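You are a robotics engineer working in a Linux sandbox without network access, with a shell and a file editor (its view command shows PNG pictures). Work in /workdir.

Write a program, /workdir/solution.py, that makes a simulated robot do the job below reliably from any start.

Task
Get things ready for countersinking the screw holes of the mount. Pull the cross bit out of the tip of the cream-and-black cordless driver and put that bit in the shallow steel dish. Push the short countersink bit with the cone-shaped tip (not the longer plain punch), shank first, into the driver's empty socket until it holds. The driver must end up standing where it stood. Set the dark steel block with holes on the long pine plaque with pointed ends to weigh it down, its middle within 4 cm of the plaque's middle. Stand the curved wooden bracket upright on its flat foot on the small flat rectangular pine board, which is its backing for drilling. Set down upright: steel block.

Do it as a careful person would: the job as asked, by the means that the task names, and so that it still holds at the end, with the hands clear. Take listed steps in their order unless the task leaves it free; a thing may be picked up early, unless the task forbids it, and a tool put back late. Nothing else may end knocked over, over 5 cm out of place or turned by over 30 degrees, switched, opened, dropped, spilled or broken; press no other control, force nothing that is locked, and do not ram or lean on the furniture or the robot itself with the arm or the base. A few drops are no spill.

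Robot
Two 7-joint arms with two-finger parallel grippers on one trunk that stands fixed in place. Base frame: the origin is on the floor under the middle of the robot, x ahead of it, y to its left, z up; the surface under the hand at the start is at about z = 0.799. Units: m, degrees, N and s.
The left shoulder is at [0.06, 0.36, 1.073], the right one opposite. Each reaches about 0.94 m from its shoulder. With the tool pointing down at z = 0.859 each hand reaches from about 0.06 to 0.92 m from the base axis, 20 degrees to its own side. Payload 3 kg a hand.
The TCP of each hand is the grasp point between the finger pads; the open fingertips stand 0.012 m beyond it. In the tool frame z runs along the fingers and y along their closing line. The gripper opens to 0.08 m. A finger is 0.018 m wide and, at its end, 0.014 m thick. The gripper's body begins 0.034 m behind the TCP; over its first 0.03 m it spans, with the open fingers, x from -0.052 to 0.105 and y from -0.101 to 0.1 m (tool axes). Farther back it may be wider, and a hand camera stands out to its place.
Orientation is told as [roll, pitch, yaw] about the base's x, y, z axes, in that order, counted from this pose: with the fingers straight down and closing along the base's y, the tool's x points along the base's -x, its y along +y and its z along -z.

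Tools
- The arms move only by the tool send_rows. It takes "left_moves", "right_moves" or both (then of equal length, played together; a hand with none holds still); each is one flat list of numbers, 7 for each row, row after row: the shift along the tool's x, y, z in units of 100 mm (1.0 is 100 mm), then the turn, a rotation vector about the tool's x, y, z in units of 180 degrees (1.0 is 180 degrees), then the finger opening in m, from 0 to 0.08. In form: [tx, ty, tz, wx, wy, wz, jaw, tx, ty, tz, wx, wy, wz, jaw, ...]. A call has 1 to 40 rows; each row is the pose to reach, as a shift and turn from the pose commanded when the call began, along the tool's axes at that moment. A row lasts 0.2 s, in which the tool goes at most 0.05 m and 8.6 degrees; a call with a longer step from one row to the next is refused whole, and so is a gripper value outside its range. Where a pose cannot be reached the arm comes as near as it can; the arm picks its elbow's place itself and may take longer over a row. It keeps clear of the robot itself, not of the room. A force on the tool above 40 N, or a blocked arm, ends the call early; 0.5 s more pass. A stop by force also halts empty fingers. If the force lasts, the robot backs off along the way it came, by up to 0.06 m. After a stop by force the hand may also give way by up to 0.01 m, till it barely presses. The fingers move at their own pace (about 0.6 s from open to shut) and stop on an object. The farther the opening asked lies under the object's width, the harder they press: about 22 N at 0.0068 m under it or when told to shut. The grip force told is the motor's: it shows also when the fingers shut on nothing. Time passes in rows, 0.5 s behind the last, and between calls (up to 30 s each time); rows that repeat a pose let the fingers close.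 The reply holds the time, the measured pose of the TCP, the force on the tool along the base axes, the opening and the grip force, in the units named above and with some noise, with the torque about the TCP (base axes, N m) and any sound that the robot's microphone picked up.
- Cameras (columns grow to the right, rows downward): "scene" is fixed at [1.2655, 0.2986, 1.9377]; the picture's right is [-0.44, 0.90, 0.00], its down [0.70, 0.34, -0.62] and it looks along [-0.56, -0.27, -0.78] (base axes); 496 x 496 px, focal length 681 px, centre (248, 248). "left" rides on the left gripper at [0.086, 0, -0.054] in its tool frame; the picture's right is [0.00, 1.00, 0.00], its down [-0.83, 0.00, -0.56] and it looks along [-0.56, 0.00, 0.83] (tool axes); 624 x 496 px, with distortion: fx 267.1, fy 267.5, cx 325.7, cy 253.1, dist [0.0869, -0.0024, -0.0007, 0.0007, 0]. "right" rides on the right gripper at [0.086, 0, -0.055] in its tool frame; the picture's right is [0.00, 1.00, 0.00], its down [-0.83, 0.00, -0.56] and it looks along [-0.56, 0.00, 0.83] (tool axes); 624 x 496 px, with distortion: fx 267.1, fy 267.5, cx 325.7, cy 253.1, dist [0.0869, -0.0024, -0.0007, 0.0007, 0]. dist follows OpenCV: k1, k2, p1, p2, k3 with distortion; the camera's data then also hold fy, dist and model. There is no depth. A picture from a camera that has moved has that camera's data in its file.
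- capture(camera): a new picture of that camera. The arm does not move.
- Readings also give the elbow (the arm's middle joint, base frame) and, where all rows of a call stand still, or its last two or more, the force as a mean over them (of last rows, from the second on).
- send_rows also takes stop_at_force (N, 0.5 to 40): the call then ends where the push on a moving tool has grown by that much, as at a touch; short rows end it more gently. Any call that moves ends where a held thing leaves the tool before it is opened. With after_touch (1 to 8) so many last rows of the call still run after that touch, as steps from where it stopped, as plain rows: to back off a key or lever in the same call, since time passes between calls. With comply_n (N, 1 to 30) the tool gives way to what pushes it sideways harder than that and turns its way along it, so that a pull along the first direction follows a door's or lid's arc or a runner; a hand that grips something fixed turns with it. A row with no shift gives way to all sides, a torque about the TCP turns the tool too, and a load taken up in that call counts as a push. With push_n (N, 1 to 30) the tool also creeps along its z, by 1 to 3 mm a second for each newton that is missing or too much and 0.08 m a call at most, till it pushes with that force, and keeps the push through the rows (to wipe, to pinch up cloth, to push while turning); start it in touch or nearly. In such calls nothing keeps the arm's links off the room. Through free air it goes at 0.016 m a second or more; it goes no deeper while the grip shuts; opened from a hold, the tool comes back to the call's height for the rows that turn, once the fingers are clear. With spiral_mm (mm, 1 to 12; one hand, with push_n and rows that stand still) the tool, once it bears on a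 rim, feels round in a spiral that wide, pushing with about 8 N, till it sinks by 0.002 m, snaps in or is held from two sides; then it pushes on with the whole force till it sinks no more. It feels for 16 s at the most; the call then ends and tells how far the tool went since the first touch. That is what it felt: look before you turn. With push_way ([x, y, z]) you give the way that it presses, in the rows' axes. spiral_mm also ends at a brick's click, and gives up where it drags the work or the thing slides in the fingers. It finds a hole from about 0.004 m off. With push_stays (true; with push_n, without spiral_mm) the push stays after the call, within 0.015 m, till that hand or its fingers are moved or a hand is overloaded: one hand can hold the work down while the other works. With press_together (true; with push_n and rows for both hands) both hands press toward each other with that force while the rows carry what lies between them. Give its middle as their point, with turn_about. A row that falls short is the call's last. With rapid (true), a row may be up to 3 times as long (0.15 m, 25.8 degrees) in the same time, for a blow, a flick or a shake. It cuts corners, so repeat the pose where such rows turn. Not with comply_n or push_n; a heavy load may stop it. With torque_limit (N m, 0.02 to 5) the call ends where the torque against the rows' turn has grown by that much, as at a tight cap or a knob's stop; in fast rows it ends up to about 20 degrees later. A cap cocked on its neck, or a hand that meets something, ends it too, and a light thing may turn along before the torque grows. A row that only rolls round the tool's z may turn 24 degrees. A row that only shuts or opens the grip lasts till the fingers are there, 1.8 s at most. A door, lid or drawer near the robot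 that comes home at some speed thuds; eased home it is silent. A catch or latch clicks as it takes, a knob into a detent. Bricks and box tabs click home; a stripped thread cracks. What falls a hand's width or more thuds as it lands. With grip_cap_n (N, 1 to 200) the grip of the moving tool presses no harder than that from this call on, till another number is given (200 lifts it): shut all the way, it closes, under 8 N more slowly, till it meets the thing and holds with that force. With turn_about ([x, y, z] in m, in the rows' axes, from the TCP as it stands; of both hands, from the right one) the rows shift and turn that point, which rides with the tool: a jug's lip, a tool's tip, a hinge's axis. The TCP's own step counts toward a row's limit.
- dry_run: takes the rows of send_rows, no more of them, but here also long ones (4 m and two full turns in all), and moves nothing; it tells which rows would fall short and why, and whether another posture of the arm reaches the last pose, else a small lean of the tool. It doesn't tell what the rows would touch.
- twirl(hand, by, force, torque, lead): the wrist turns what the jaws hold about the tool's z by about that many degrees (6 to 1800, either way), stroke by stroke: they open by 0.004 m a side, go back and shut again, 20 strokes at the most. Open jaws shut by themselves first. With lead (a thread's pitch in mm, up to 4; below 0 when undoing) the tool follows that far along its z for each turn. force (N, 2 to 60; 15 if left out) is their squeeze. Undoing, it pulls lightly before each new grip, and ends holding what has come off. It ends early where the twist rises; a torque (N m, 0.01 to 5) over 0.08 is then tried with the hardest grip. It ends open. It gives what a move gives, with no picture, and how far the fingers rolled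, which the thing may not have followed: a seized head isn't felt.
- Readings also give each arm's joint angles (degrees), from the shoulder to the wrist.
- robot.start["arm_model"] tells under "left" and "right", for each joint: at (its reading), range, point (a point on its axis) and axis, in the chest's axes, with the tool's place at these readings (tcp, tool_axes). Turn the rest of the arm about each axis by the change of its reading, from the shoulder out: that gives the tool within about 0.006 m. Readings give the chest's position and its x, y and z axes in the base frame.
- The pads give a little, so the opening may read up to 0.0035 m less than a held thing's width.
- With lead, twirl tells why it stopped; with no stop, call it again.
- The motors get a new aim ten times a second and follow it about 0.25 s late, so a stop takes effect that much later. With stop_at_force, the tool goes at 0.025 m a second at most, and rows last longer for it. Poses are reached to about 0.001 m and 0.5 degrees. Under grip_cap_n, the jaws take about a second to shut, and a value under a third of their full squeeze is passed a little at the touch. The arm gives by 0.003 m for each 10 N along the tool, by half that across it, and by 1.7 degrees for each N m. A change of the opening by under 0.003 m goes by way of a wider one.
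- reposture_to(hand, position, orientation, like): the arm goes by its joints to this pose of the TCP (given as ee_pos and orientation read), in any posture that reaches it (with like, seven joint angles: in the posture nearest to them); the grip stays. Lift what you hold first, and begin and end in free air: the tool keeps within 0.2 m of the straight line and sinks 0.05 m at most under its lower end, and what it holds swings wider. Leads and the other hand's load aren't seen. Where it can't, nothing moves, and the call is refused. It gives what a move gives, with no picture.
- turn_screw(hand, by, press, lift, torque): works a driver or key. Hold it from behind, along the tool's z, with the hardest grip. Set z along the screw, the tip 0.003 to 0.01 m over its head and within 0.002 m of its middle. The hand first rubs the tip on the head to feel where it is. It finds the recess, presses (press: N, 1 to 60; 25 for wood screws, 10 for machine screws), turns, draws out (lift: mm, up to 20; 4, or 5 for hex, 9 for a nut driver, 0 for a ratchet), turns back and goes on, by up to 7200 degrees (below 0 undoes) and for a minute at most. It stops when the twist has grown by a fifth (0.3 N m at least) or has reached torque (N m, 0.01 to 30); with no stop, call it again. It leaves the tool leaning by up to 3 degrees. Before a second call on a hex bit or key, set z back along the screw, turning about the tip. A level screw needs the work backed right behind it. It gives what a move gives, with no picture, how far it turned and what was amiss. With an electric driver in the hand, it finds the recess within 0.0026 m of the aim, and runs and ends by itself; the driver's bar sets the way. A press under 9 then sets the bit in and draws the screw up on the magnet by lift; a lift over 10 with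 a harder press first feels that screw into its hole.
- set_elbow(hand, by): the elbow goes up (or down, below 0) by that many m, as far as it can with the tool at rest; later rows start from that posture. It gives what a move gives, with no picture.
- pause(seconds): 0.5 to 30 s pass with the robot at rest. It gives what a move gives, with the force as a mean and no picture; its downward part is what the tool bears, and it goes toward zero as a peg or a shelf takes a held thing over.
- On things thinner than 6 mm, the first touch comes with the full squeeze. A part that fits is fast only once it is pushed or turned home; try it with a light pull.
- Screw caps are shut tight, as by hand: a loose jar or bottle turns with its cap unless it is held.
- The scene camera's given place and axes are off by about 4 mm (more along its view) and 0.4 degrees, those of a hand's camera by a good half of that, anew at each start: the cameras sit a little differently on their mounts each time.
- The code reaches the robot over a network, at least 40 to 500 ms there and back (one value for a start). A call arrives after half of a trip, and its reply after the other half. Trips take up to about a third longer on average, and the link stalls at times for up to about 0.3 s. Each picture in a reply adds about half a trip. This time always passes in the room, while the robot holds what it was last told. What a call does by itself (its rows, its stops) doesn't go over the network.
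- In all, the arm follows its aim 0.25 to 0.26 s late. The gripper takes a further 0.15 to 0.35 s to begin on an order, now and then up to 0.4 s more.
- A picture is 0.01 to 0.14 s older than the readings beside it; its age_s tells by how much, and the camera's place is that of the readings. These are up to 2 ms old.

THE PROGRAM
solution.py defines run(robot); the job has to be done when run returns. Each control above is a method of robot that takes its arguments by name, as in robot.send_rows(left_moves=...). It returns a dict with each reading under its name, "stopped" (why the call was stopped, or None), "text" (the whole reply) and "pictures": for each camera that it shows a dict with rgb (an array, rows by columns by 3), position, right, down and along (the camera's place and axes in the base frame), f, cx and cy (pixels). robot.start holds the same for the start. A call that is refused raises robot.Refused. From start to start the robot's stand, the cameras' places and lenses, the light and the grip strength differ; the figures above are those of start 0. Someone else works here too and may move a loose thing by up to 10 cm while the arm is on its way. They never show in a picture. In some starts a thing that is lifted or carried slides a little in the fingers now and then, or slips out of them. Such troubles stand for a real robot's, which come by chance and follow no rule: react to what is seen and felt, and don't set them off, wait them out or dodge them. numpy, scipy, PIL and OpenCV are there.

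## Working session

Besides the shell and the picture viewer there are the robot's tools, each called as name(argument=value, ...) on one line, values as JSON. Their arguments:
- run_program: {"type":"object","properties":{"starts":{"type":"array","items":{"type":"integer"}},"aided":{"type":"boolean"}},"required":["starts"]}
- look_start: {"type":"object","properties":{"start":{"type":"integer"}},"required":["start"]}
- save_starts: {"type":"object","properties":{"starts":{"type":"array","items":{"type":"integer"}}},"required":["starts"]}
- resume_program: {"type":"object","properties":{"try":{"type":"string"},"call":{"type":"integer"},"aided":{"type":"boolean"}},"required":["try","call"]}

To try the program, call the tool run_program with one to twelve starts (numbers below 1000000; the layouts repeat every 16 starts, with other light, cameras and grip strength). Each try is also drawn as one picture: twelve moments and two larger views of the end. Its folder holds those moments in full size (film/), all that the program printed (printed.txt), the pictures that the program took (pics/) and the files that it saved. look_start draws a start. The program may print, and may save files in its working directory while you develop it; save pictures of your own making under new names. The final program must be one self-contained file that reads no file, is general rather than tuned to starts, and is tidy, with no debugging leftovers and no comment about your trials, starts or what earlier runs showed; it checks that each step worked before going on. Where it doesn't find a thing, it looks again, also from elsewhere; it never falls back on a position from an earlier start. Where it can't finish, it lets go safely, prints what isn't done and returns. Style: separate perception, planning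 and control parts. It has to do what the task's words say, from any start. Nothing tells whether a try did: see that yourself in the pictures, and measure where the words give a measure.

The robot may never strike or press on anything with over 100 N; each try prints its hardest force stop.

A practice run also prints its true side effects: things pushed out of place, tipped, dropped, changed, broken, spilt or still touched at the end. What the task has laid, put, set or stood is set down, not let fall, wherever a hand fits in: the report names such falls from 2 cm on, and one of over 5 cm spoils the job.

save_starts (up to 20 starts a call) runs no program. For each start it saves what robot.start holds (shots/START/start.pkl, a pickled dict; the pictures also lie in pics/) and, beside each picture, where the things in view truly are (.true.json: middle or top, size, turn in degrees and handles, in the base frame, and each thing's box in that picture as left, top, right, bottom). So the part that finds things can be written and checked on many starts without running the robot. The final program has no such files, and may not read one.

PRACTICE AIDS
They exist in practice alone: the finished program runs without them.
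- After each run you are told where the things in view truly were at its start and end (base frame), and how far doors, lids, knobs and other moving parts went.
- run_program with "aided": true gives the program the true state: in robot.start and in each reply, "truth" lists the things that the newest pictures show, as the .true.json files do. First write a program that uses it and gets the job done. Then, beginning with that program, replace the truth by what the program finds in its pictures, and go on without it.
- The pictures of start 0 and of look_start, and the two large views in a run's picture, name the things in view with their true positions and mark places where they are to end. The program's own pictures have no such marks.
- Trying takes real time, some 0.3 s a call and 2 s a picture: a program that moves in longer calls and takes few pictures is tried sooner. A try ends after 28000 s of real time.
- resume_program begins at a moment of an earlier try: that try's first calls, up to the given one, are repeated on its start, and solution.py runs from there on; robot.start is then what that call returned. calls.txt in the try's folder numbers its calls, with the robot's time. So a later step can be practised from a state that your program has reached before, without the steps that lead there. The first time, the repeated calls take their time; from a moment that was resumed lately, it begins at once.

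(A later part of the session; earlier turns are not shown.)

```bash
    wrist = [(0, 0, -0.26, 0.13)] if not is_level(end[1]) else np.empty((0, 4))
    swept = np.concatenate([placed(np.r_[spheres, wrist], point * (1, 1, 0), axes) for point, axes in path])
    height = max(start[0][2], end[0][2])
    while height < TRAVEL_Z and clearance(swept + (0, 0, height, 0), things) < CLEARANCE:
        height += 0.005
    return height


def spares_buttons(azimuth, buttons):
    """Whether fingers that point to this azimuth close on the driver beside its buttons."""
    return buttons is None or abs(wrap(buttons - azimuth)) < 35 or abs(wrap(buttons - azimuth + 180)) < 40
EOF
cat > src/f_control.py <<'EOF'


# ======================================================================================================================
# Control
# ======================================================================================================================

OPEN = 0.08


class Failure(Exception):
    """A step did not go as it should."""


class Link:
    """The robot with its newest readings."""

    def __init__(self, robot):
        self.robot, self.readings = robot, robot.start

    def call(self, name, **arguments):
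        try:
            reply = getattr(self.robot, name)(**arguments)
        except self.robot.Refused as refusal:
            raise Failure(f"the robot refused a move ({refusal})") from refusal
        if "left_ee_pos" in reply:
            self.readings = reply
        return reply


class Arm:
    """One arm with its gripper and camera. While it carries something, every move checks that it is still there."""

    def __init__(self, link, side):
        self.link, self.side = link, side
        self.model = Kinematics(link.robot.start, side)
        self.jaw, self.held_width = OPEN, None
        self.mount = camera_mount(link.robot.start["pictures"][side], *self.pose, self.opening)

    def _read(self, name):
        return np.array(self.link.readings[f"{self.side}_{name}"], float)

    @property
    def position(self):
        return self._read("ee_pos")

    @property
    def axes(self):
        return Rotation.from_euler("xyz", self._read("orientation"), degrees=True).as_matrix() @ TOOL_DOWN

    @property
    def pose(self):
        return self.position, self.axes

    @property
    def opening(self):
        return float(self._read("opening"))

    @property
    def joints(self):
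        return self._read("joint angles")

    def view(self, picture):
        return View(picture, self.position + self.axes @ self.mount, self.opening)

    def look(self):
        self.rest()
        return self.view(self.link.call("capture", camera=self.side)["pictures"][self.side])

    def rest(self):
        """Let the arm come to rest; returns the mean force on the tool."""
        self._command("pause", seconds=0.5)
        return self._read("mean force")

    def _command(self, name, **arguments):
        reply = self.link.call(name, **arguments)
        if self.held_width and (self.opening < self.held_width / 2 or self._read("grasp_force") < 3):
            self.held_width = None
            raise Failure(f"the {self.side} hand lost what it held")
        return reply

    def _send(self, poses, **options):
        position, axes = self.pose
        rows = [[*10 * (point - position) @ axes, *Rotation.from_matrix(axes.T @ frame).as_rotvec() / np.pi, self.jaw]
                for point, frame in poses]
        return self._command("send_rows", **{f"{self.side}_moves": np.ravel(rows).tolist()}, **options)

    def _path(self, position, axes, pace):
        axes = self.axes if axes is None else axes
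        count = max(np.linalg.norm(position - self.position) / pace, angle_between(self.axes, axes) / 7, 1)
        return between(self.pose, (position, axes), min(int(np.ceil(count)), 40))

    def move(self, position, axes=None, pace=0.035, **options):
        """Go straight to a pose through free air."""
        path = self._path(position, axes, pace)
        stopped = self._send(path, **options)["stopped"]
        if stopped or np.linalg.norm(self.position - position) > 0.01 or angle_between(self.axes, path[-1][1]) > 5:
            raise Failure(f"the {self.side} hand did not get where it should ({stopped or 'it fell short'})")

    def approach(self, position, axes=None):
        """Go to a pose close to things, and stop at any touch."""
        self.move(position, axes, 0.005, stop_at_force=4)

    def settle(self, position, axes):
        """Go to a pose close by, to a fraction of a millimetre."""
        for _ in range(4):
            self.move(position, axes, 0.005)
            self.rest()
            if np.linalg.norm(self.position - position) < 0.0003:
                break

    def touch(self, offset, force):
        """Move slowly by the offset at the most; returns whether something was met."""
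        return bool(self._send(self._path(self.position + offset, None, 0.002), stop_at_force=force)["stopped"])

    def push_down(self, force, poses=None, **options):
        """Push down with this force, standing still or through the poses."""
        self._send(poses or [self.pose] * 6, push_n=force, push_way=(-UP @ self.axes).tolist(), **options)

    def rise(self, height):
        if self.position[2] < height - 0.002:
            self.move(np.r_[self.position[:2], height])

    def swing(self, position, axes):
        """Change to the working posture for a pose, high above the bench."""
        goal = self.model.posture(position, axes)
        if goal is None:
            raise Failure(f"the {self.side} hand cannot reach there")
        for joints in self.model.hops(self.joints, goal):
            point, frame = self.model.forward(joints)[:2]
            with warnings.catch_warnings():
                warnings.simplefilter("ignore")
                orientation = Rotation.from_matrix(frame @ TOOL_DOWN).as_euler("xyz", degrees=True)
            self._command("reposture_to", hand=self.side, position=point.tolist(), orientation=orientation.tolist(),
                          like=joints.tolist())
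        self.move(position, axes)

    def open(self, jaw=OPEN):
        self.held_width = None
        if jaw != self.jaw:
            self.jaw = jaw
            self._send([self.pose] * 2)

    def grasp(self, width, tolerance):
        """Shut the fingers; returns whether they stopped on something about that wide."""
        self.jaw = 0.0
        self._send([self.pose] * 2)
        self.held_width = self.opening if abs(self.opening - width) < tolerance else None
        return self.held_width is not None
EOF
cat > src/g_job.py <<'EOF'


# ======================================================================================================================
# The job
# ======================================================================================================================

ROUNDS = 6
BIT_WIDTH = 0.0064
LOW_HOLD, HIGH_HOLD = 0.103, 0.148
PULL_HEIGHT = SOCKET_HEIGHT + 0.014
GRIP_POINTS = {BLOCK: np.array([0, 0, 0.043]), BRACKET: np.array([0.005, 0, 0.058])}
STATIONS = grid((0.45, 0.66), (0.14, 0.36, -0.08), (1.12,))


@dataclass
class Load:
    """A thing in a hand: its kind, spheres round it in the tool's axes, and a pose at which it can be put down."""
    kind: Kind
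    spheres: np.ndarray
    home: tuple


class Job:
    """Each step returns True once it has seen that its goal holds; till then, each call does a round of work."""

    def __init__(self, robot):
        link = Link(robot)
        self.left, self.right = Arm(link, "left"), Arm(link, "right")
        self.first_views = [arm.view(robot.start["pictures"][arm.side]) for arm in (self.left, self.right)]
        self.scene, self.loads = Scene(), {}
        self.cross_bit_out = self.countersink_entered = False

    def run(self):
        steps = {"put the cross bit in the dish": self.stow_cross_bit,
                 "push the countersink bit into the socket": self.fit_countersink,
                 "set the steel block on the plaque": lambda: self.set_on(BLOCK, PLAQUE, 0.025),
                 "stand the bracket on the board": lambda: self.set_on(BRACKET, BOARD, 0.017)}
        undone = [name for name, step in steps.items() if not self.accomplish(name, step)]
        print(f"Not done: {'; '.join(undone)}." if undone else "The job is done.")

    def accomplish(self, name, step):
        done, troubled = False, True
        for _ in range(ROUNDS):
            try:
                if troubled:
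                    self.survey()
                done, troubled = step(), False
            except Failure as trouble:
                print(f"Trouble while trying to {name}: {trouble}.")
                troubled = True
            if done or troubled:
                self.clear_hands()
            if done:
                break
        return done

    # ---- Getting about -----------------------------------------------------------------------------------------------

    def obstacles(self, *exempt):
        held = [load.kind for load in self.loads.values()]
        return [thing for kind, thing in self.scene.things.items() if kind not in (*exempt, *held)]

    def roomiest(self, arm, poses, opening, *exempt):
        """The first of the poses with ample room, or else the one with the most."""
        rooms = [room(arm.model, pose, opening, self.obstacles(*exempt)) for pose in poses]
        if not rooms or max(rooms) < -0.005:
            raise Failure(f"the {arm.side} hand has no room to work there")
        return poses[int(np.argmax(rooms))]

    def travel(self, arm, position, axes):
        """Go up, across and down to a pose, no higher than the things on the way ask for."""
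        if is_level(axes) != is_level(arm.axes) or arm.model.solve(position, axes, arm.joints) is None:
            arm.rise(TRAVEL_Z)
            arm.swing(np.r_[position[:2], max(position[2], TRAVEL_Z)], axes)
        else:
            spheres = np.r_[hand_spheres(arm.opening), self.loads[arm].spheres if arm in self.loads else np.empty((0, 4))]
            height = cruise_height(arm.pose, (position, axes), spheres, self.obstacles())
            arm.rise(height)
            arm.move(np.r_[position[:2], height], axes, 0.025 if arm in self.loads else 0.035)
        if arm.position[2] > position[2] + 0.002:
            arm.move(position, axes)

    def withdraw(self, arm):
        """Open the hand and take it out from among the things."""
        if arm.position[2] < TRAVEL_Z - 0.05:
            arm.open(OPEN if is_level(arm.axes) else max(arm.jaw, min(arm.opening + 0.02, OPEN)))
            arm.move(arm.position - 0.08 * arm.axes[:, 2])
            arm.rise(TRAVEL_Z)
        arm.open()

    def park(self, arm):
        position = np.array([0.45, arm.model.sign * 0.34, 1.18])
        if np.linalg.norm(arm.position - position) > 0.02:
            self.withdraw(arm)
            arm.swing(position, downward(0))

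    def clear_hands(self):
        """Put down whatever is still carried, let go of the driver and park both arms."""
        for arm in sorted((self.left, self.right), key=lambda arm: -arm.position[2]):
            for action in (self.put_back, self.park):
                try:
                    action(arm)
                except Failure as trouble:
                    print(f"Trouble while clearing the hands: {trouble}.")

    def put_back(self, arm):
        if arm in self.loads and arm.held_width:
            arm.move(arm.position + 0.03 * UP, pace=0.005)
            self.put_down(arm, *self.loads[arm].home)
        self.loads.pop(arm, None)

    def put_down(self, arm, position, axes):
        """Carry the load to where the tool would be at this pose, lower it till it is borne, and let go."""
        self.travel(arm, position + 0.02 * UP, axes)
        if not arm.touch(-0.035 * UP, 2.5):
            raise Failure(f"nothing bore the {self.loads[arm].kind.name} where it was to go")
        arm.open(arm.opening + 0.016)
        del self.loads[arm]
        arm.move(arm.position + 0.05 * UP, pace=0.012)

    # ---- Looking -----------------------------------------------------------------------------------------------------

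    def survey(self):
        """Look over the bench with both hands and bring the places of the larger things up to date."""
        views, self.first_views = self.first_views, []
        for arm in (self.left, self.right):
            self.park(arm)
            views.append(arm.look())
        for kind in (PLAQUE, BOARD, DRIVER, DISH, BLOCK, BRACKET):
            known = self.scene.things.get(kind)
            self.scene.recognise(kind, views, known.place if known else None)

    def inspect(self, arm, guess):
        """Two close views from above of where a thing should be."""
        kind, views = guess.kind, []
        height = guess.top + max(0.09, 0.55 * max(kind.size))
        for side in (0.04, -0.04):
            spot = np.r_[guess.place[:2] + (-0.06 * (kind is DRIVER), arm.model.sign * side), 0]
            poses = [(spot + (height + lift) * UP, downward(yaw)) for lift in (0, 0.05, 0.12, 0.25) for yaw in (0, 45, -45)]
            self.travel(arm, *self.roomiest(arm, poses, arm.opening))
            views.append(arm.look())
        return views

    def guesses(self, kind, arm):
        """Where a thing may be: where it was last seen, then wherever it seems to show from stations over the bench."""
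        tried = [self.scene.things[kind]] if kind in self.scene.things else []
        yield from tried
        for station in sorted(STATIONS * (1, arm.model.sign, 1), key=tried[0].distance if tried else lambda _: 0):
            self.travel(arm, station, downward(0))
            for guess in self.scene.sightings(kind, [arm.look()])[:3]:
                if all(earlier.distance(guess.place) > 0.05 for earlier in tried):
                    tried.append(guess)
                    yield guess

    def locate(self, kind, arm):
        """Find a thing and make sure of it from close by."""
        for guess in self.guesses(kind, arm):
            for _ in range(2):
                found = self.scene.recognise(kind, self.inspect(arm, guess), guess.place)
                if found is None:
                    break
                if found.distance(guess.place) < 0.05:
                    return found
                guess = found
        raise Failure(f"the {kind.name} is nowhere to be seen")

    def confirm(self, thing, views):
        """The thing as the last views before a grasp show it; it must still be about where it was."""
        found = refine(thing.kind, views, (*thing.place[:2], thing.yaw), thing.place[2])
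        if found.score < 0.75 * thing.kind.least or found.distance(thing.place) > 0.012:
            raise Failure(f"the {thing.kind.name} is no longer where it was")
        self.scene.things[thing.kind] = found
        return found

    # ---- Taking hold -------------------------------------------------------------------------------------------------

    def reach_over(self, arm, thing, grip, yaws, jaw):
        """Bring the open fingers over a point of a thing, with one of the yaws against its own, and look again."""
        def pose(yaw):
            return thing.place + thing.axes @ grip, downward(thing.yaw + yaw)

        position, axes = self.roomiest(arm, [pose(yaw) for yaw in yaws], jaw, thing.kind)
        yaw = azimuth_of(-axes[:, 0]) - thing.yaw
        arm.open(jaw)
        self.travel(arm, np.r_[position[:2], thing.top + 0.045], axes)
        thing = self.confirm(thing, [arm.look()])
        position, axes = pose(yaw)
        arm.move(np.r_[position[:2], thing.top + 0.025], axes)
        return thing, position, axes

    def take(self, arm, thing, width, tolerance):
        if not arm.grasp(width, tolerance):
            raise Failure(f"the fingers did not close on the {thing.kind.name}")
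        self.loads[arm] = Load(thing.kind, thing_spheres(thing, *arm.pose), arm.pose)
        arm.move(arm.position + 0.02 * UP, pace=0.008)

    def pick_bit(self, arm, bit, yaws):
        """Take a lying bit off the bench; returns the bit's middle in the tool's axes."""
        bit, position, axes = self.reach_over(arm, bit, np.array([0.006, 0, FINGERTIP]), yaws, 0.024)
        arm.approach(position + 0.007 * UP, axes)
        arm.settle(position + 0.007 * UP, axes)
        if not arm.touch(-0.016 * UP, 2):
            raise Failure(f"the fingers found no bench under the {bit.kind.name}")
        middle = (bit.place - arm.position) @ arm.axes * (1, 0, 0) + (0, 0, FINGERTIP - BIT_WIDTH / 2)
        self.take(arm, bit, BIT_WIDTH, 0.0015)
        return middle

    def hold_driver(self, arm, height, azimuths):
        """Steady the driver from the side, without shifting it; returns the azimuth of the fingers."""
        driver = self.scene.things[DRIVER]
        poses = [(driver.place + height * UP, level(azimuth)) for azimuth in azimuths]
        axes = self.roomiest(arm, poses, OPEN, DRIVER)[1]
        arm.open()
        self.travel(arm, np.r_[(driver.place - 0.14 * axes[:, 2])[:2], TRAVEL_Z - 0.05], axes)
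        views = [arm.look()]
        driver = self.scene.recognise(DRIVER, views, driver.place) or self.locate(DRIVER, arm)
        buttons = button_azimuth(views, driver) if height > LOW_HOLD else None
        poses = [(driver.place + height * UP, level(azimuth)) for azimuth in azimuths if spares_buttons(azimuth, buttons)]
        axes = self.roomiest(arm, poses, OPEN, DRIVER)[1]
        self.travel(arm, driver.place + (height + 0.03) * UP - 0.11 * axes[:, 2], axes)
        views = [arm.look()]
        driver = self.confirm(driver, views)
        arm.move(driver.place + height * UP - 0.05 * axes[:, 2], axes)
        driver = self.confirm(driver, views + [arm.look()])
        arm.approach(driver.place + height * UP, axes)
        arm.settle(driver.place + height * UP, axes)
        if not arm.grasp(0.039, 0.005):
            raise Failure("the fingers did not close on the driver")
        return azimuth_of(axes[:, 2])

    # ---- The cross bit -----------------------------------------------------------------------------------------------

    def stow_cross_bit(self):
        dish = self.locate(DISH, self.right)
        if self.cross_bit_out:
            bit = self.locate(CROSS_BIT, self.right)
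            if dish.distance(bit.place) < 0.04:
                return True
            middle = self.pick_bit(self.right, bit, (180, 0))
        else:
            middle = self.pull_cross_bit(dish)
        self.travel(self.right, *self.over_dish(dish, middle, 0.12))
        dish = self.scene.recognise(DISH, [self.right.look()], dish.place) or self.locate(DISH, self.right)
        self.put_down(self.right, *self.over_dish(dish, middle))
        self.scene.things[CROSS_BIT] = Sighting(CROSS_BIT, np.r_[dish.place[:2], CROSS_BIT.floor], 0, 0)
        return False

    def over_dish(self, dish, middle, height=0.0):
        """A pose that puts the middle of the held bit over that of the dish."""
        floor = dish.place + (0.003 + FINGERTIP) * UP
        poses = [(floor - downward(yaw) @ middle * (1, 1, 0), downward(yaw)) for yaw in (0, 20, -20, 40, -40, 65, -65, 90)]
        position, axes = self.roomiest(self.right, poses, 0.025, DISH, CROSS_BIT)
        return position + height * UP, axes

    def pull_cross_bit(self, dish):
        """One hand steadies the driver, the other draws the bit out; returns the bit's middle in the tool's axes."""
        holder, puller = self.left, self.right
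        self.park(puller)
        if DRIVER not in self.scene.things:
            self.locate(DRIVER, puller)
        self.hold_driver(holder, LOW_HOLD, (-70, -80, -60, -90, -100))
        driver = self.scene.things[DRIVER]
        poses = [(driver.place + PULL_HEIGHT * UP, level(azimuth)) for azimuth in (60, 75, 90, 45)]
        position, axes = self.roomiest(puller, poses, 0.03, DRIVER)
        puller.open(0.03)
        self.travel(puller, position - 0.07 * axes[:, 2], axes)
        rim, fit = socket_rim([puller.look()], driver.place + SOCKET_HEIGHT * UP)
        grip = np.r_[rim[:2], position[2]] if fit > 0.3 else position
        middle = np.array([SOCKET_HEIGHT + 0.007 - PULL_HEIGHT, 0, 0.0065])
        puller.approach(grip - middle[2] * axes[:, 2], axes)
        puller.settle(grip - middle[2] * axes[:, 2], axes)
        self.scene.things[CROSS_BIT] = Sighting(CROSS_BIT, driver.place, 0, 0)
        if not puller.grasp(BIT_WIDTH, 0.002):
            self.cross_bit_out = puller.opening < 0.002
            raise Failure("the fingers did not close on the cross bit")
        puller.move(puller.position + 0.035 * UP, pace=0.004)
        self.cross_bit_out = True
        spheres = np.array([(*(middle + (x, 0, 0)), 0.004) for x in (-0.025, 0, 0.025)])
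        self.loads[puller] = Load(CROSS_BIT, spheres, self.over_dish(dish, middle))
        puller.move(puller.position - 0.06 * axes[:, 2])
        self.park(holder)
        return middle

    # ---- The countersink bit -----------------------------------------------------------------------------------------

    def fit_countersink(self):
        if not self.cross_bit_out:
            raise Failure("the socket is not empty")
        inserter, holder = self.left, self.right
        if self.countersink_entered:
            rim, azimuths = self.hold_socket()
            self.countersink_entered = socket_is_filled(holder.look(), rim)
            if not self.countersink_entered:
                raise Failure("the countersink bit is not in the socket")
            self.regrip(rim, level(azimuths[0]))
        else:
            self.park(holder)
            end = self.pick_bit(inserter, self.locate(COUNTERSINK, inserter), (180,)) + (COUNTERSINK_PROFILE[0, 0], 0, 0)
            rim, azimuths = self.hold_socket()
            self.insert(rim, end, azimuths)
        self.seat(rim)
        inserter.open(0.03)
        inserter.move(inserter.position - 0.06 * inserter.axes[:, 2], pace=0.015)
        self.countersink_entered = socket_is_filled(holder.look(), rim)
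        if not self.countersink_entered:
            raise Failure("the countersink bit did not stay in the socket")
        return True

    def hold_socket(self):
        """Steady the driver with a camera on its socket; returns the rim and the azimuths left to the other hand."""
        azimuth = self.hold_driver(self.right, HIGH_HOLD, (70, 80, 60, 90, 50, 100, 40, 30))
        rim, fit = socket_rim([self.right.look()], self.scene.things[DRIVER].place + SOCKET_HEIGHT * UP)
        if fit < 0.3:
            raise Failure("the socket does not show")
        return rim, [other for other in (-90, -82, -74, -66, -58, -98, -106) if abs(wrap(other - azimuth)) > 120
                     and self.left.model.posture(rim + 0.02 * UP, level(other)) is not None]

    def measure_shank(self, rim, end, axes):
        """Show the held bit to the other hand's camera from three places; returns its end and its lean in the hand."""
        inserter, holder, views, poses = self.left, self.right, [], []
        for side in (-0.018, 0.018, 0):
            inserter.move(rim + 0.013 * UP + side * holder.axes[:, 1] - axes @ end, axes, 0.012, stop_at_force=4)
            views.append(holder.look())
            poses.append(inserter.pose)
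        end, lean, fit = shank_in_hand(views, poses, end)
        if fit < 0.25:
            raise Failure("the countersink bit does not show in the hand")
        return end, lean

    def insert(self, rim, end, azimuths):
        """Get the shank into the socket's mouth: by light pushes at several turns, then by feeling round."""
        inserter = self.left
        if not azimuths:
            raise Failure("the socket is out of the left hand's reach")
        axes = level(azimuths[0])
        self.travel(inserter, rim + 0.06 * UP - axes @ end - 0.05 * axes[:, 2], axes)
        inserter.move(rim + 0.04 * UP - axes @ end, axes)
        end, lean = self.measure_shank(rim, end, axes)
        self.countersink_entered = True

        def pose(azimuth, height):
            frame = level(azimuth) @ turn((0, 1, 0), -lean)
            return rim + height * UP - frame @ end, frame

        def height():
            return (inserter.position + inserter.axes @ end - rim)[2]

        for search in ({}, {"spiral_mm": 3}):
            for azimuth in azimuths[::3] if search else azimuths:
                inserter.settle(*pose(azimuth, 0.003))
                inserter.touch(-0.008 * UP, 2)
                if height() > -0.003:
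                    inserter.push_down(10 if search else 3, **search)
                if height() < -0.003:
                    return
                inserter.move(inserter.position + 0.004 * UP, pace=0.004)
        self.countersink_entered = False
        raise Failure("the countersink bit did not go into the socket")

    def regrip(self, rim, axes):
        """Take the bit that stands in the socket anew, high enough to push it home."""
        inserter, position = self.left, rim + 0.018 * UP - 0.0088 * axes[:, 2]
        inserter.open(0.03)
        if np.linalg.norm(inserter.position - position) > 0.03:
            self.travel(inserter, position - 0.07 * axes[:, 2], axes)
        inserter.approach(position, axes)
        if not inserter.grasp(BIT_WIDTH, 0.002):
            raise Failure("the fingers did not close on the countersink bit")

    def seat(self, rim):
        """Push the bit home and try with a light pull that it holds."""
        inserter = self.left
        self.loads.pop(inserter, None)
        self.scene.things.pop(COUNTERSINK, None)
        for force in (12, 16, 22):
            inserter.push_down(force)
            slack = inserter.rest()[2]
            inserter.move(inserter.position + (0.0015 + 0.0003 * max(slack, 0)) * UP)
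            if inserter.rest()[2] < -2.5:
                inserter.push_down(6)
                return
            self.regrip(rim, inserter.axes)
        raise Failure("the countersink bit does not hold in the socket")

    # ---- The block and the bracket -----------------------------------------------------------------------------------

    def set_on(self, kind, support_kind, tolerance):
        """Stand a thing on the middle of its support; it is turned along the support if it would overhang."""
        arm = self.left
        support, thing = self.locate(support_kind, arm), self.locate(kind, arm)
        if thing.place[2] > support.top - 0.005 and support.distance(thing.place) < tolerance:
            return True
        yaws = sorted((0, 180), key=lambda yaw: abs(wrap(thing.yaw + yaw)))
        thing, position, axes = self.reach_over(arm, thing, GRIP_POINTS[kind], yaws, kind.size[1] + 0.026)
        arm.approach(position, axes)
        self.take(arm, thing, kind.size[1], 0.004)
        foot = (thing.place - position) @ axes

        def pose():
            yaw = azimuth_of(-axes[:, 0])
            along = yaw + wrap(support.yaw - yaw, 180)
            yaws = [yaw] * (kind.size[0] < 0.7 * support_kind.size[1]) + [along, along - 180 * np.sign(along - yaw)]
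            poses = [(np.r_[support.place[:2], support.top] - downward(yaw) @ foot, downward(yaw)) for yaw in yaws]
            return self.roomiest(arm, poses, arm.opening + 0.016, support_kind)

        position, frame = pose()
        self.travel(arm, position + 0.02 * UP, frame)
        self.put_down(arm, *pose())
        self.scene.things[kind] = Sighting(kind, position + frame @ foot, azimuth_of(frame[:, 0]), 0)
        return False


def run(robot):
    Job(robot).run()
EOF
cat > dv/tail.py <<'EOF'


# ---------------------------------------------------------------- development tail
import time as _time, traceback as _tb, contextlib as _cl, pickle as _pk, functools as _ft
np.set_printoptions(precision=4, suppress=True, linewidth=250)
_NAMES = {PLAQUE: 'pine plaque', BOARD: 'pine blank', BLOCK: 'steel setup block', BRACKET: 'wooden bracket', DISH: 'steel dish', DRIVER: 'cordless driver', COUNTERSINK: 'countersink bit', CROSS_BIT: 'cross bit'}
_S = dict(n=0, truth={}, views=[], rec=[], t=0)
def _fmt(x):
    if isinstance(x, Sighting):
        t = _S['truth'].get(_NAMES[x.kind]); e = ''
        if t: e = f" err {np.round((x.place[:2]-t['centre'][:2])*1000,1)} tyaw {t.get('yaw')} tz {t['centre'][2]} tilt {t.get('tilt')}"
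        return f"<{x.kind.name} {x.place} {x.yaw:.0f} s={x.score:.2f}{e}>"
    if isinstance(x, Kind): return x.name
    if isinstance(x, View): return f"V{getattr(x,'num','?')}"
    if isinstance(x, Arm): return x.side
    if isinstance(x, (Job, Scene)): return ''
    if isinstance(x, (list, tuple)): return '[' + ', '.join(_fmt(i) for i in x[:4]) + ']'
    if isinstance(x, np.ndarray) and x.ndim == 2: return 'R'
    if isinstance(x, float): return f'{x:.4g}'
    if callable(x): return ''
    return str(x)
def _trace(owner, name, before=False, rec=False):
    f = getattr(owner, name) if owner else globals()[name]
    def g(*a, **k):
        if before: print(f"[{_S['n']} {_S['t']}] > {name}", *[_fmt(x) for x in a])
        t = _time.time(); r = f(*a, **k)
        if not before: print(f"[{_S['n']} {_S['t']}]   {name}", *[_fmt(x) for x in a], '->', _fmt(r), f'({_time.time()-t:.1f}s)')
        if rec: _S['rec'].append((name, [_pack(x) for x in a], _pack(r), dict(_S['truth'])))
        return r
    setattr(owner, name, g) if owner else globals().__setitem__(name, g)
def _pack(x):
    if isinstance(x, Sighting): return ('S', x.kind.name, x.place, x.yaw, x.score)
    if isinstance(x, Kind): return ('K', x.name)
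    if isinstance(x, View): return ('V', x.num)
    if isinstance(x, (Job, Scene, Arm)): return None
    if isinstance(x, (list, tuple)): return [_pack(i) for i in x]
    return x
_view = Arm.view
def _v(self, pic):
    v = _view(self, pic); v.num = f"{_S['n']:03d}_{self.side}"; _S['views'].append((v.num, v.origin, self.opening, self.pose)); return v
Arm.view = _v
_call = Link.call
def _c(self, name, **k):
    try: r = _call(self, name, **k)
    except Failure as e:
        print('      REFUSED', name, e, {a: b for a, b in k.items() if not a.endswith('moves')}); raise
    _S['n'] += 1; _S['t'] = r.get('time_s', _S['t'])
    for t in r.get('truth', []):
        if 'centre' in t: _S['truth'][t['name']] = t
    h = k.get('hand') or ('left' if 'left_moves' in k else 'right' if 'right_moves' in k else None)
    extra = [l for l in r['text'].split('\n') if l and not l.startswith(('left_', 'right_', 'time_s', 'chest', 'left joints', 'right joints', 'stopped'))] if name != 'capture' else []
    if h:
        o = {a: b for a, b in k.items() if a in ('stop_at_force', 'push_n', 'spiral_mm')}
        print(f"      {_S['n']} {name[:4]} {h[0]} {r[h+'_ee_pos']} {r[h+'_orientation']} F{r[h+'_force']} o={r[h+'_opening']} q{np.round(r[h+'_joint angles']).astype(int).tolist()}", o or '', (r['stopped'] or '')[:130], extra or '')
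    elif name == 'pause': print(f"      {_S['n']} pause L{r['left_ee_pos']} {r['left_mean force']} R{r['right_ee_pos']} {r['right_mean force']}", extra or '')
    return r
Link.call = _c
for _n in ('socket_rim', 'socket_is_filled', 'shank_in_hand', 'button_azimuth'): _trace(None, _n, rec=True)
_trace(Scene, 'sightings', rec=True); _trace(Job, 'confirm', rec=True)
for _n in ('survey', 'locate', 'pick_bit', 'hold_driver', 'pull_cross_bit', 'put_down', 'insert', 'seat', 'regrip', 'set_on', 'clear_hands', 'reach_over'): _trace(Job, _n, before=True)
_run = run
def run(robot):
    for t in robot.start.get('truth', []):
        if 'centre' in t: _S['truth'][t['name']] = t
    with open('log.txt', 'w') as f, _cl.redirect_stdout(f):
        try: _run(robot)
        except Exception: _tb.print_exc(file=f)
    _pk.dump(dict(views=_S['views'], rec=_S['rec']), open('rec.pkl', 'wb'))
    for l in open('log.txt'):
        if l.startswith(('Trouble', 'Not done', 'The job', 'Traceback')) or 'Error' in l: print(l.rstrip()[:200])
EOF
cat > build.sh <<'EOF'
#!/bin/bash
cd /workdir; cat src/[a-z]_*.py > solution.py; [ "$1" = dev ] && cat dv/tail.py >> solution.py; python3 -c "import solution" && wc -l solution.py
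EOF
chmod +x build.sh; ./build.sh dev
```

```text
1311 solution.py
```

run_program(starts=[0], aided=true)

```text
start 0: the program ran to its end; ended at 1280 s after 917 calls; force stops 0; side effects: none; picture: runs/017_start0/film.png
truly, at the start (base frame, m): driver socket middle [0.7, -0.17, 1.0], turned to 0.0 degrees (shut 0.0, open 360.0); steel dish top [0.67, -0.33, 0.801], turned -90.0 degrees; countersink bit middle [0.722, 0.058, 0.805], turned 101.0 degrees; steel setup block middle [0.652, 0.218, 0.827], turned -55.0 degrees; pine plaque middle [0.588, 0.049, 0.811], turned -90.0 degrees; wooden bracket middle [0.733, 0.217, 0.838], turned 11.0 degrees; pine blank middle [0.45, 0.15, 0.812], turned -90.0 degrees; cross bit middle [0.7, -0.17, 1.021], turned -90.0 degrees; driver forward button middle [0.7, -0.193, 0.954], slid to -0.0 (shut 0.0, open 0.003); driver reverse button middle [0.7, -0.193, 0.934], slid to -0.0 (shut 0.0, open 0.003); cordless driver middle [0.7, -0.17, 0.894], turned -90.0 degrees; steel dish middle [0.67, -0.33, 0.807], turned -90.0 degrees; blue screwdriver middle [0.464, -0.282, 0.815], turned 26.0 degrees
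truly, at the end (base frame, m): driver socket middle [0.698, -0.171, 1.0], turned to 28.9 degrees (shut 0.0, open 360.0); steel dish top [0.67, -0.331, 0.801], turned -90.0 degrees; countersink bit middle [0.698, -0.171, 1.02], turned 120.0 degrees; steel setup block middle [0.586, 0.048, 0.846], turned -55.0 degrees; pine plaque middle [0.588, 0.049, 0.811], turned -90.0 degrees; wooden bracket middle [0.45, 0.149, 0.857], turned 90.0 degrees; pine blank middle [0.45, 0.15, 0.812], turned -90.0 degrees; blue screwdriver middle [0.464, -0.282, 0.815], turned 26.0 degrees; centre punch middle [0.508, -0.072, 0.806], turned 42.0 degrees; driver forward button middle [0.698, -0.194, 0.954], slid to -0.0 (shut 0.0, open 0.003); driver reverse button middle [0.698, -0.194, 0.934], slid to -0.0 (shut 0.0, open 0.003); cordless driver middle [0.698, -0.171, 0.894], turned -90.0 degrees; steel dish middle [0.67, -0.331, 0.807], turned -90.0 degrees; cross bit middle [0.67, -0.331, 0.807], turned 90.0 degrees; sanding block middle [0.6, -0.48, 0.814], turned -20.0 degrees; cutting mat middle [0.615, 0.057, 0.8], turned -90.0 degrees
truly, parts that move: driver socket turns from 0 (shut) to 360 (open) degrees: 0 at the start, -0.3 to 29.3 on the way, 28.9 at the end; driver forward button slides from 0 (shut) to 3 (open) mm: -0 at the start, -0 to -0 on the way, -0 at the end; driver reverse button slides from 0 (shut) to 3 (open) mm: -0 at the start, -0 to -0 on the way, -0 at the end; hilt button slides from 0 (shut) to 2 (open) mm: -0 at the start, -0 to -0 on the way, -0 at the end; screw case catch turns from 0 (shut) to 80 (open) degrees: -0 at the start, -0 to -0 on the way, -0 at the end; screw case lid turns from 0 (shut) to 115 (open) degrees: -0 at the start, -0 to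 -0 on the way, -0 at the end
Trouble while trying to push the countersink bit into the socket: the countersink bit does not hold in the socket.
Trouble while trying to push the countersink bit into the socket: the countersink bit does not hold in the socket.
Trouble while trying to push the countersink bit into the socket: the countersink bit does not hold in the socket.
Trouble while trying to push the countersink bit into the socket: the countersink bit does not hold in the socket.
Trouble while trying to push the countersink bit into the socket: the countersink bit does not hold in the socket.
Trouble while trying to push the countersink bit into the socket: the countersink bit does not hold in the socket.
Trouble while trying to stand the bracket on the board: the left hand has no room to work there.
Trouble while trying to stand the bracket on the board: the left hand has no room to work there.
Trouble while trying to stand the bracket on the board: the left hand has no room to work there.
Trouble while trying to stand the bracket on the board: the left hand did not get where it should (it fell short).
Trouble while clearing the hands: the left hand did not get where it should (it fell short).
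Trouble while trying to stand the bracket on the board: the left hand did not get where it should (it fell short).
Trouble while clearing the hands: the left hand did not get where it should (it fell short).
Not done: push the countersink bit into the socket; stand the bracket on the board.
```

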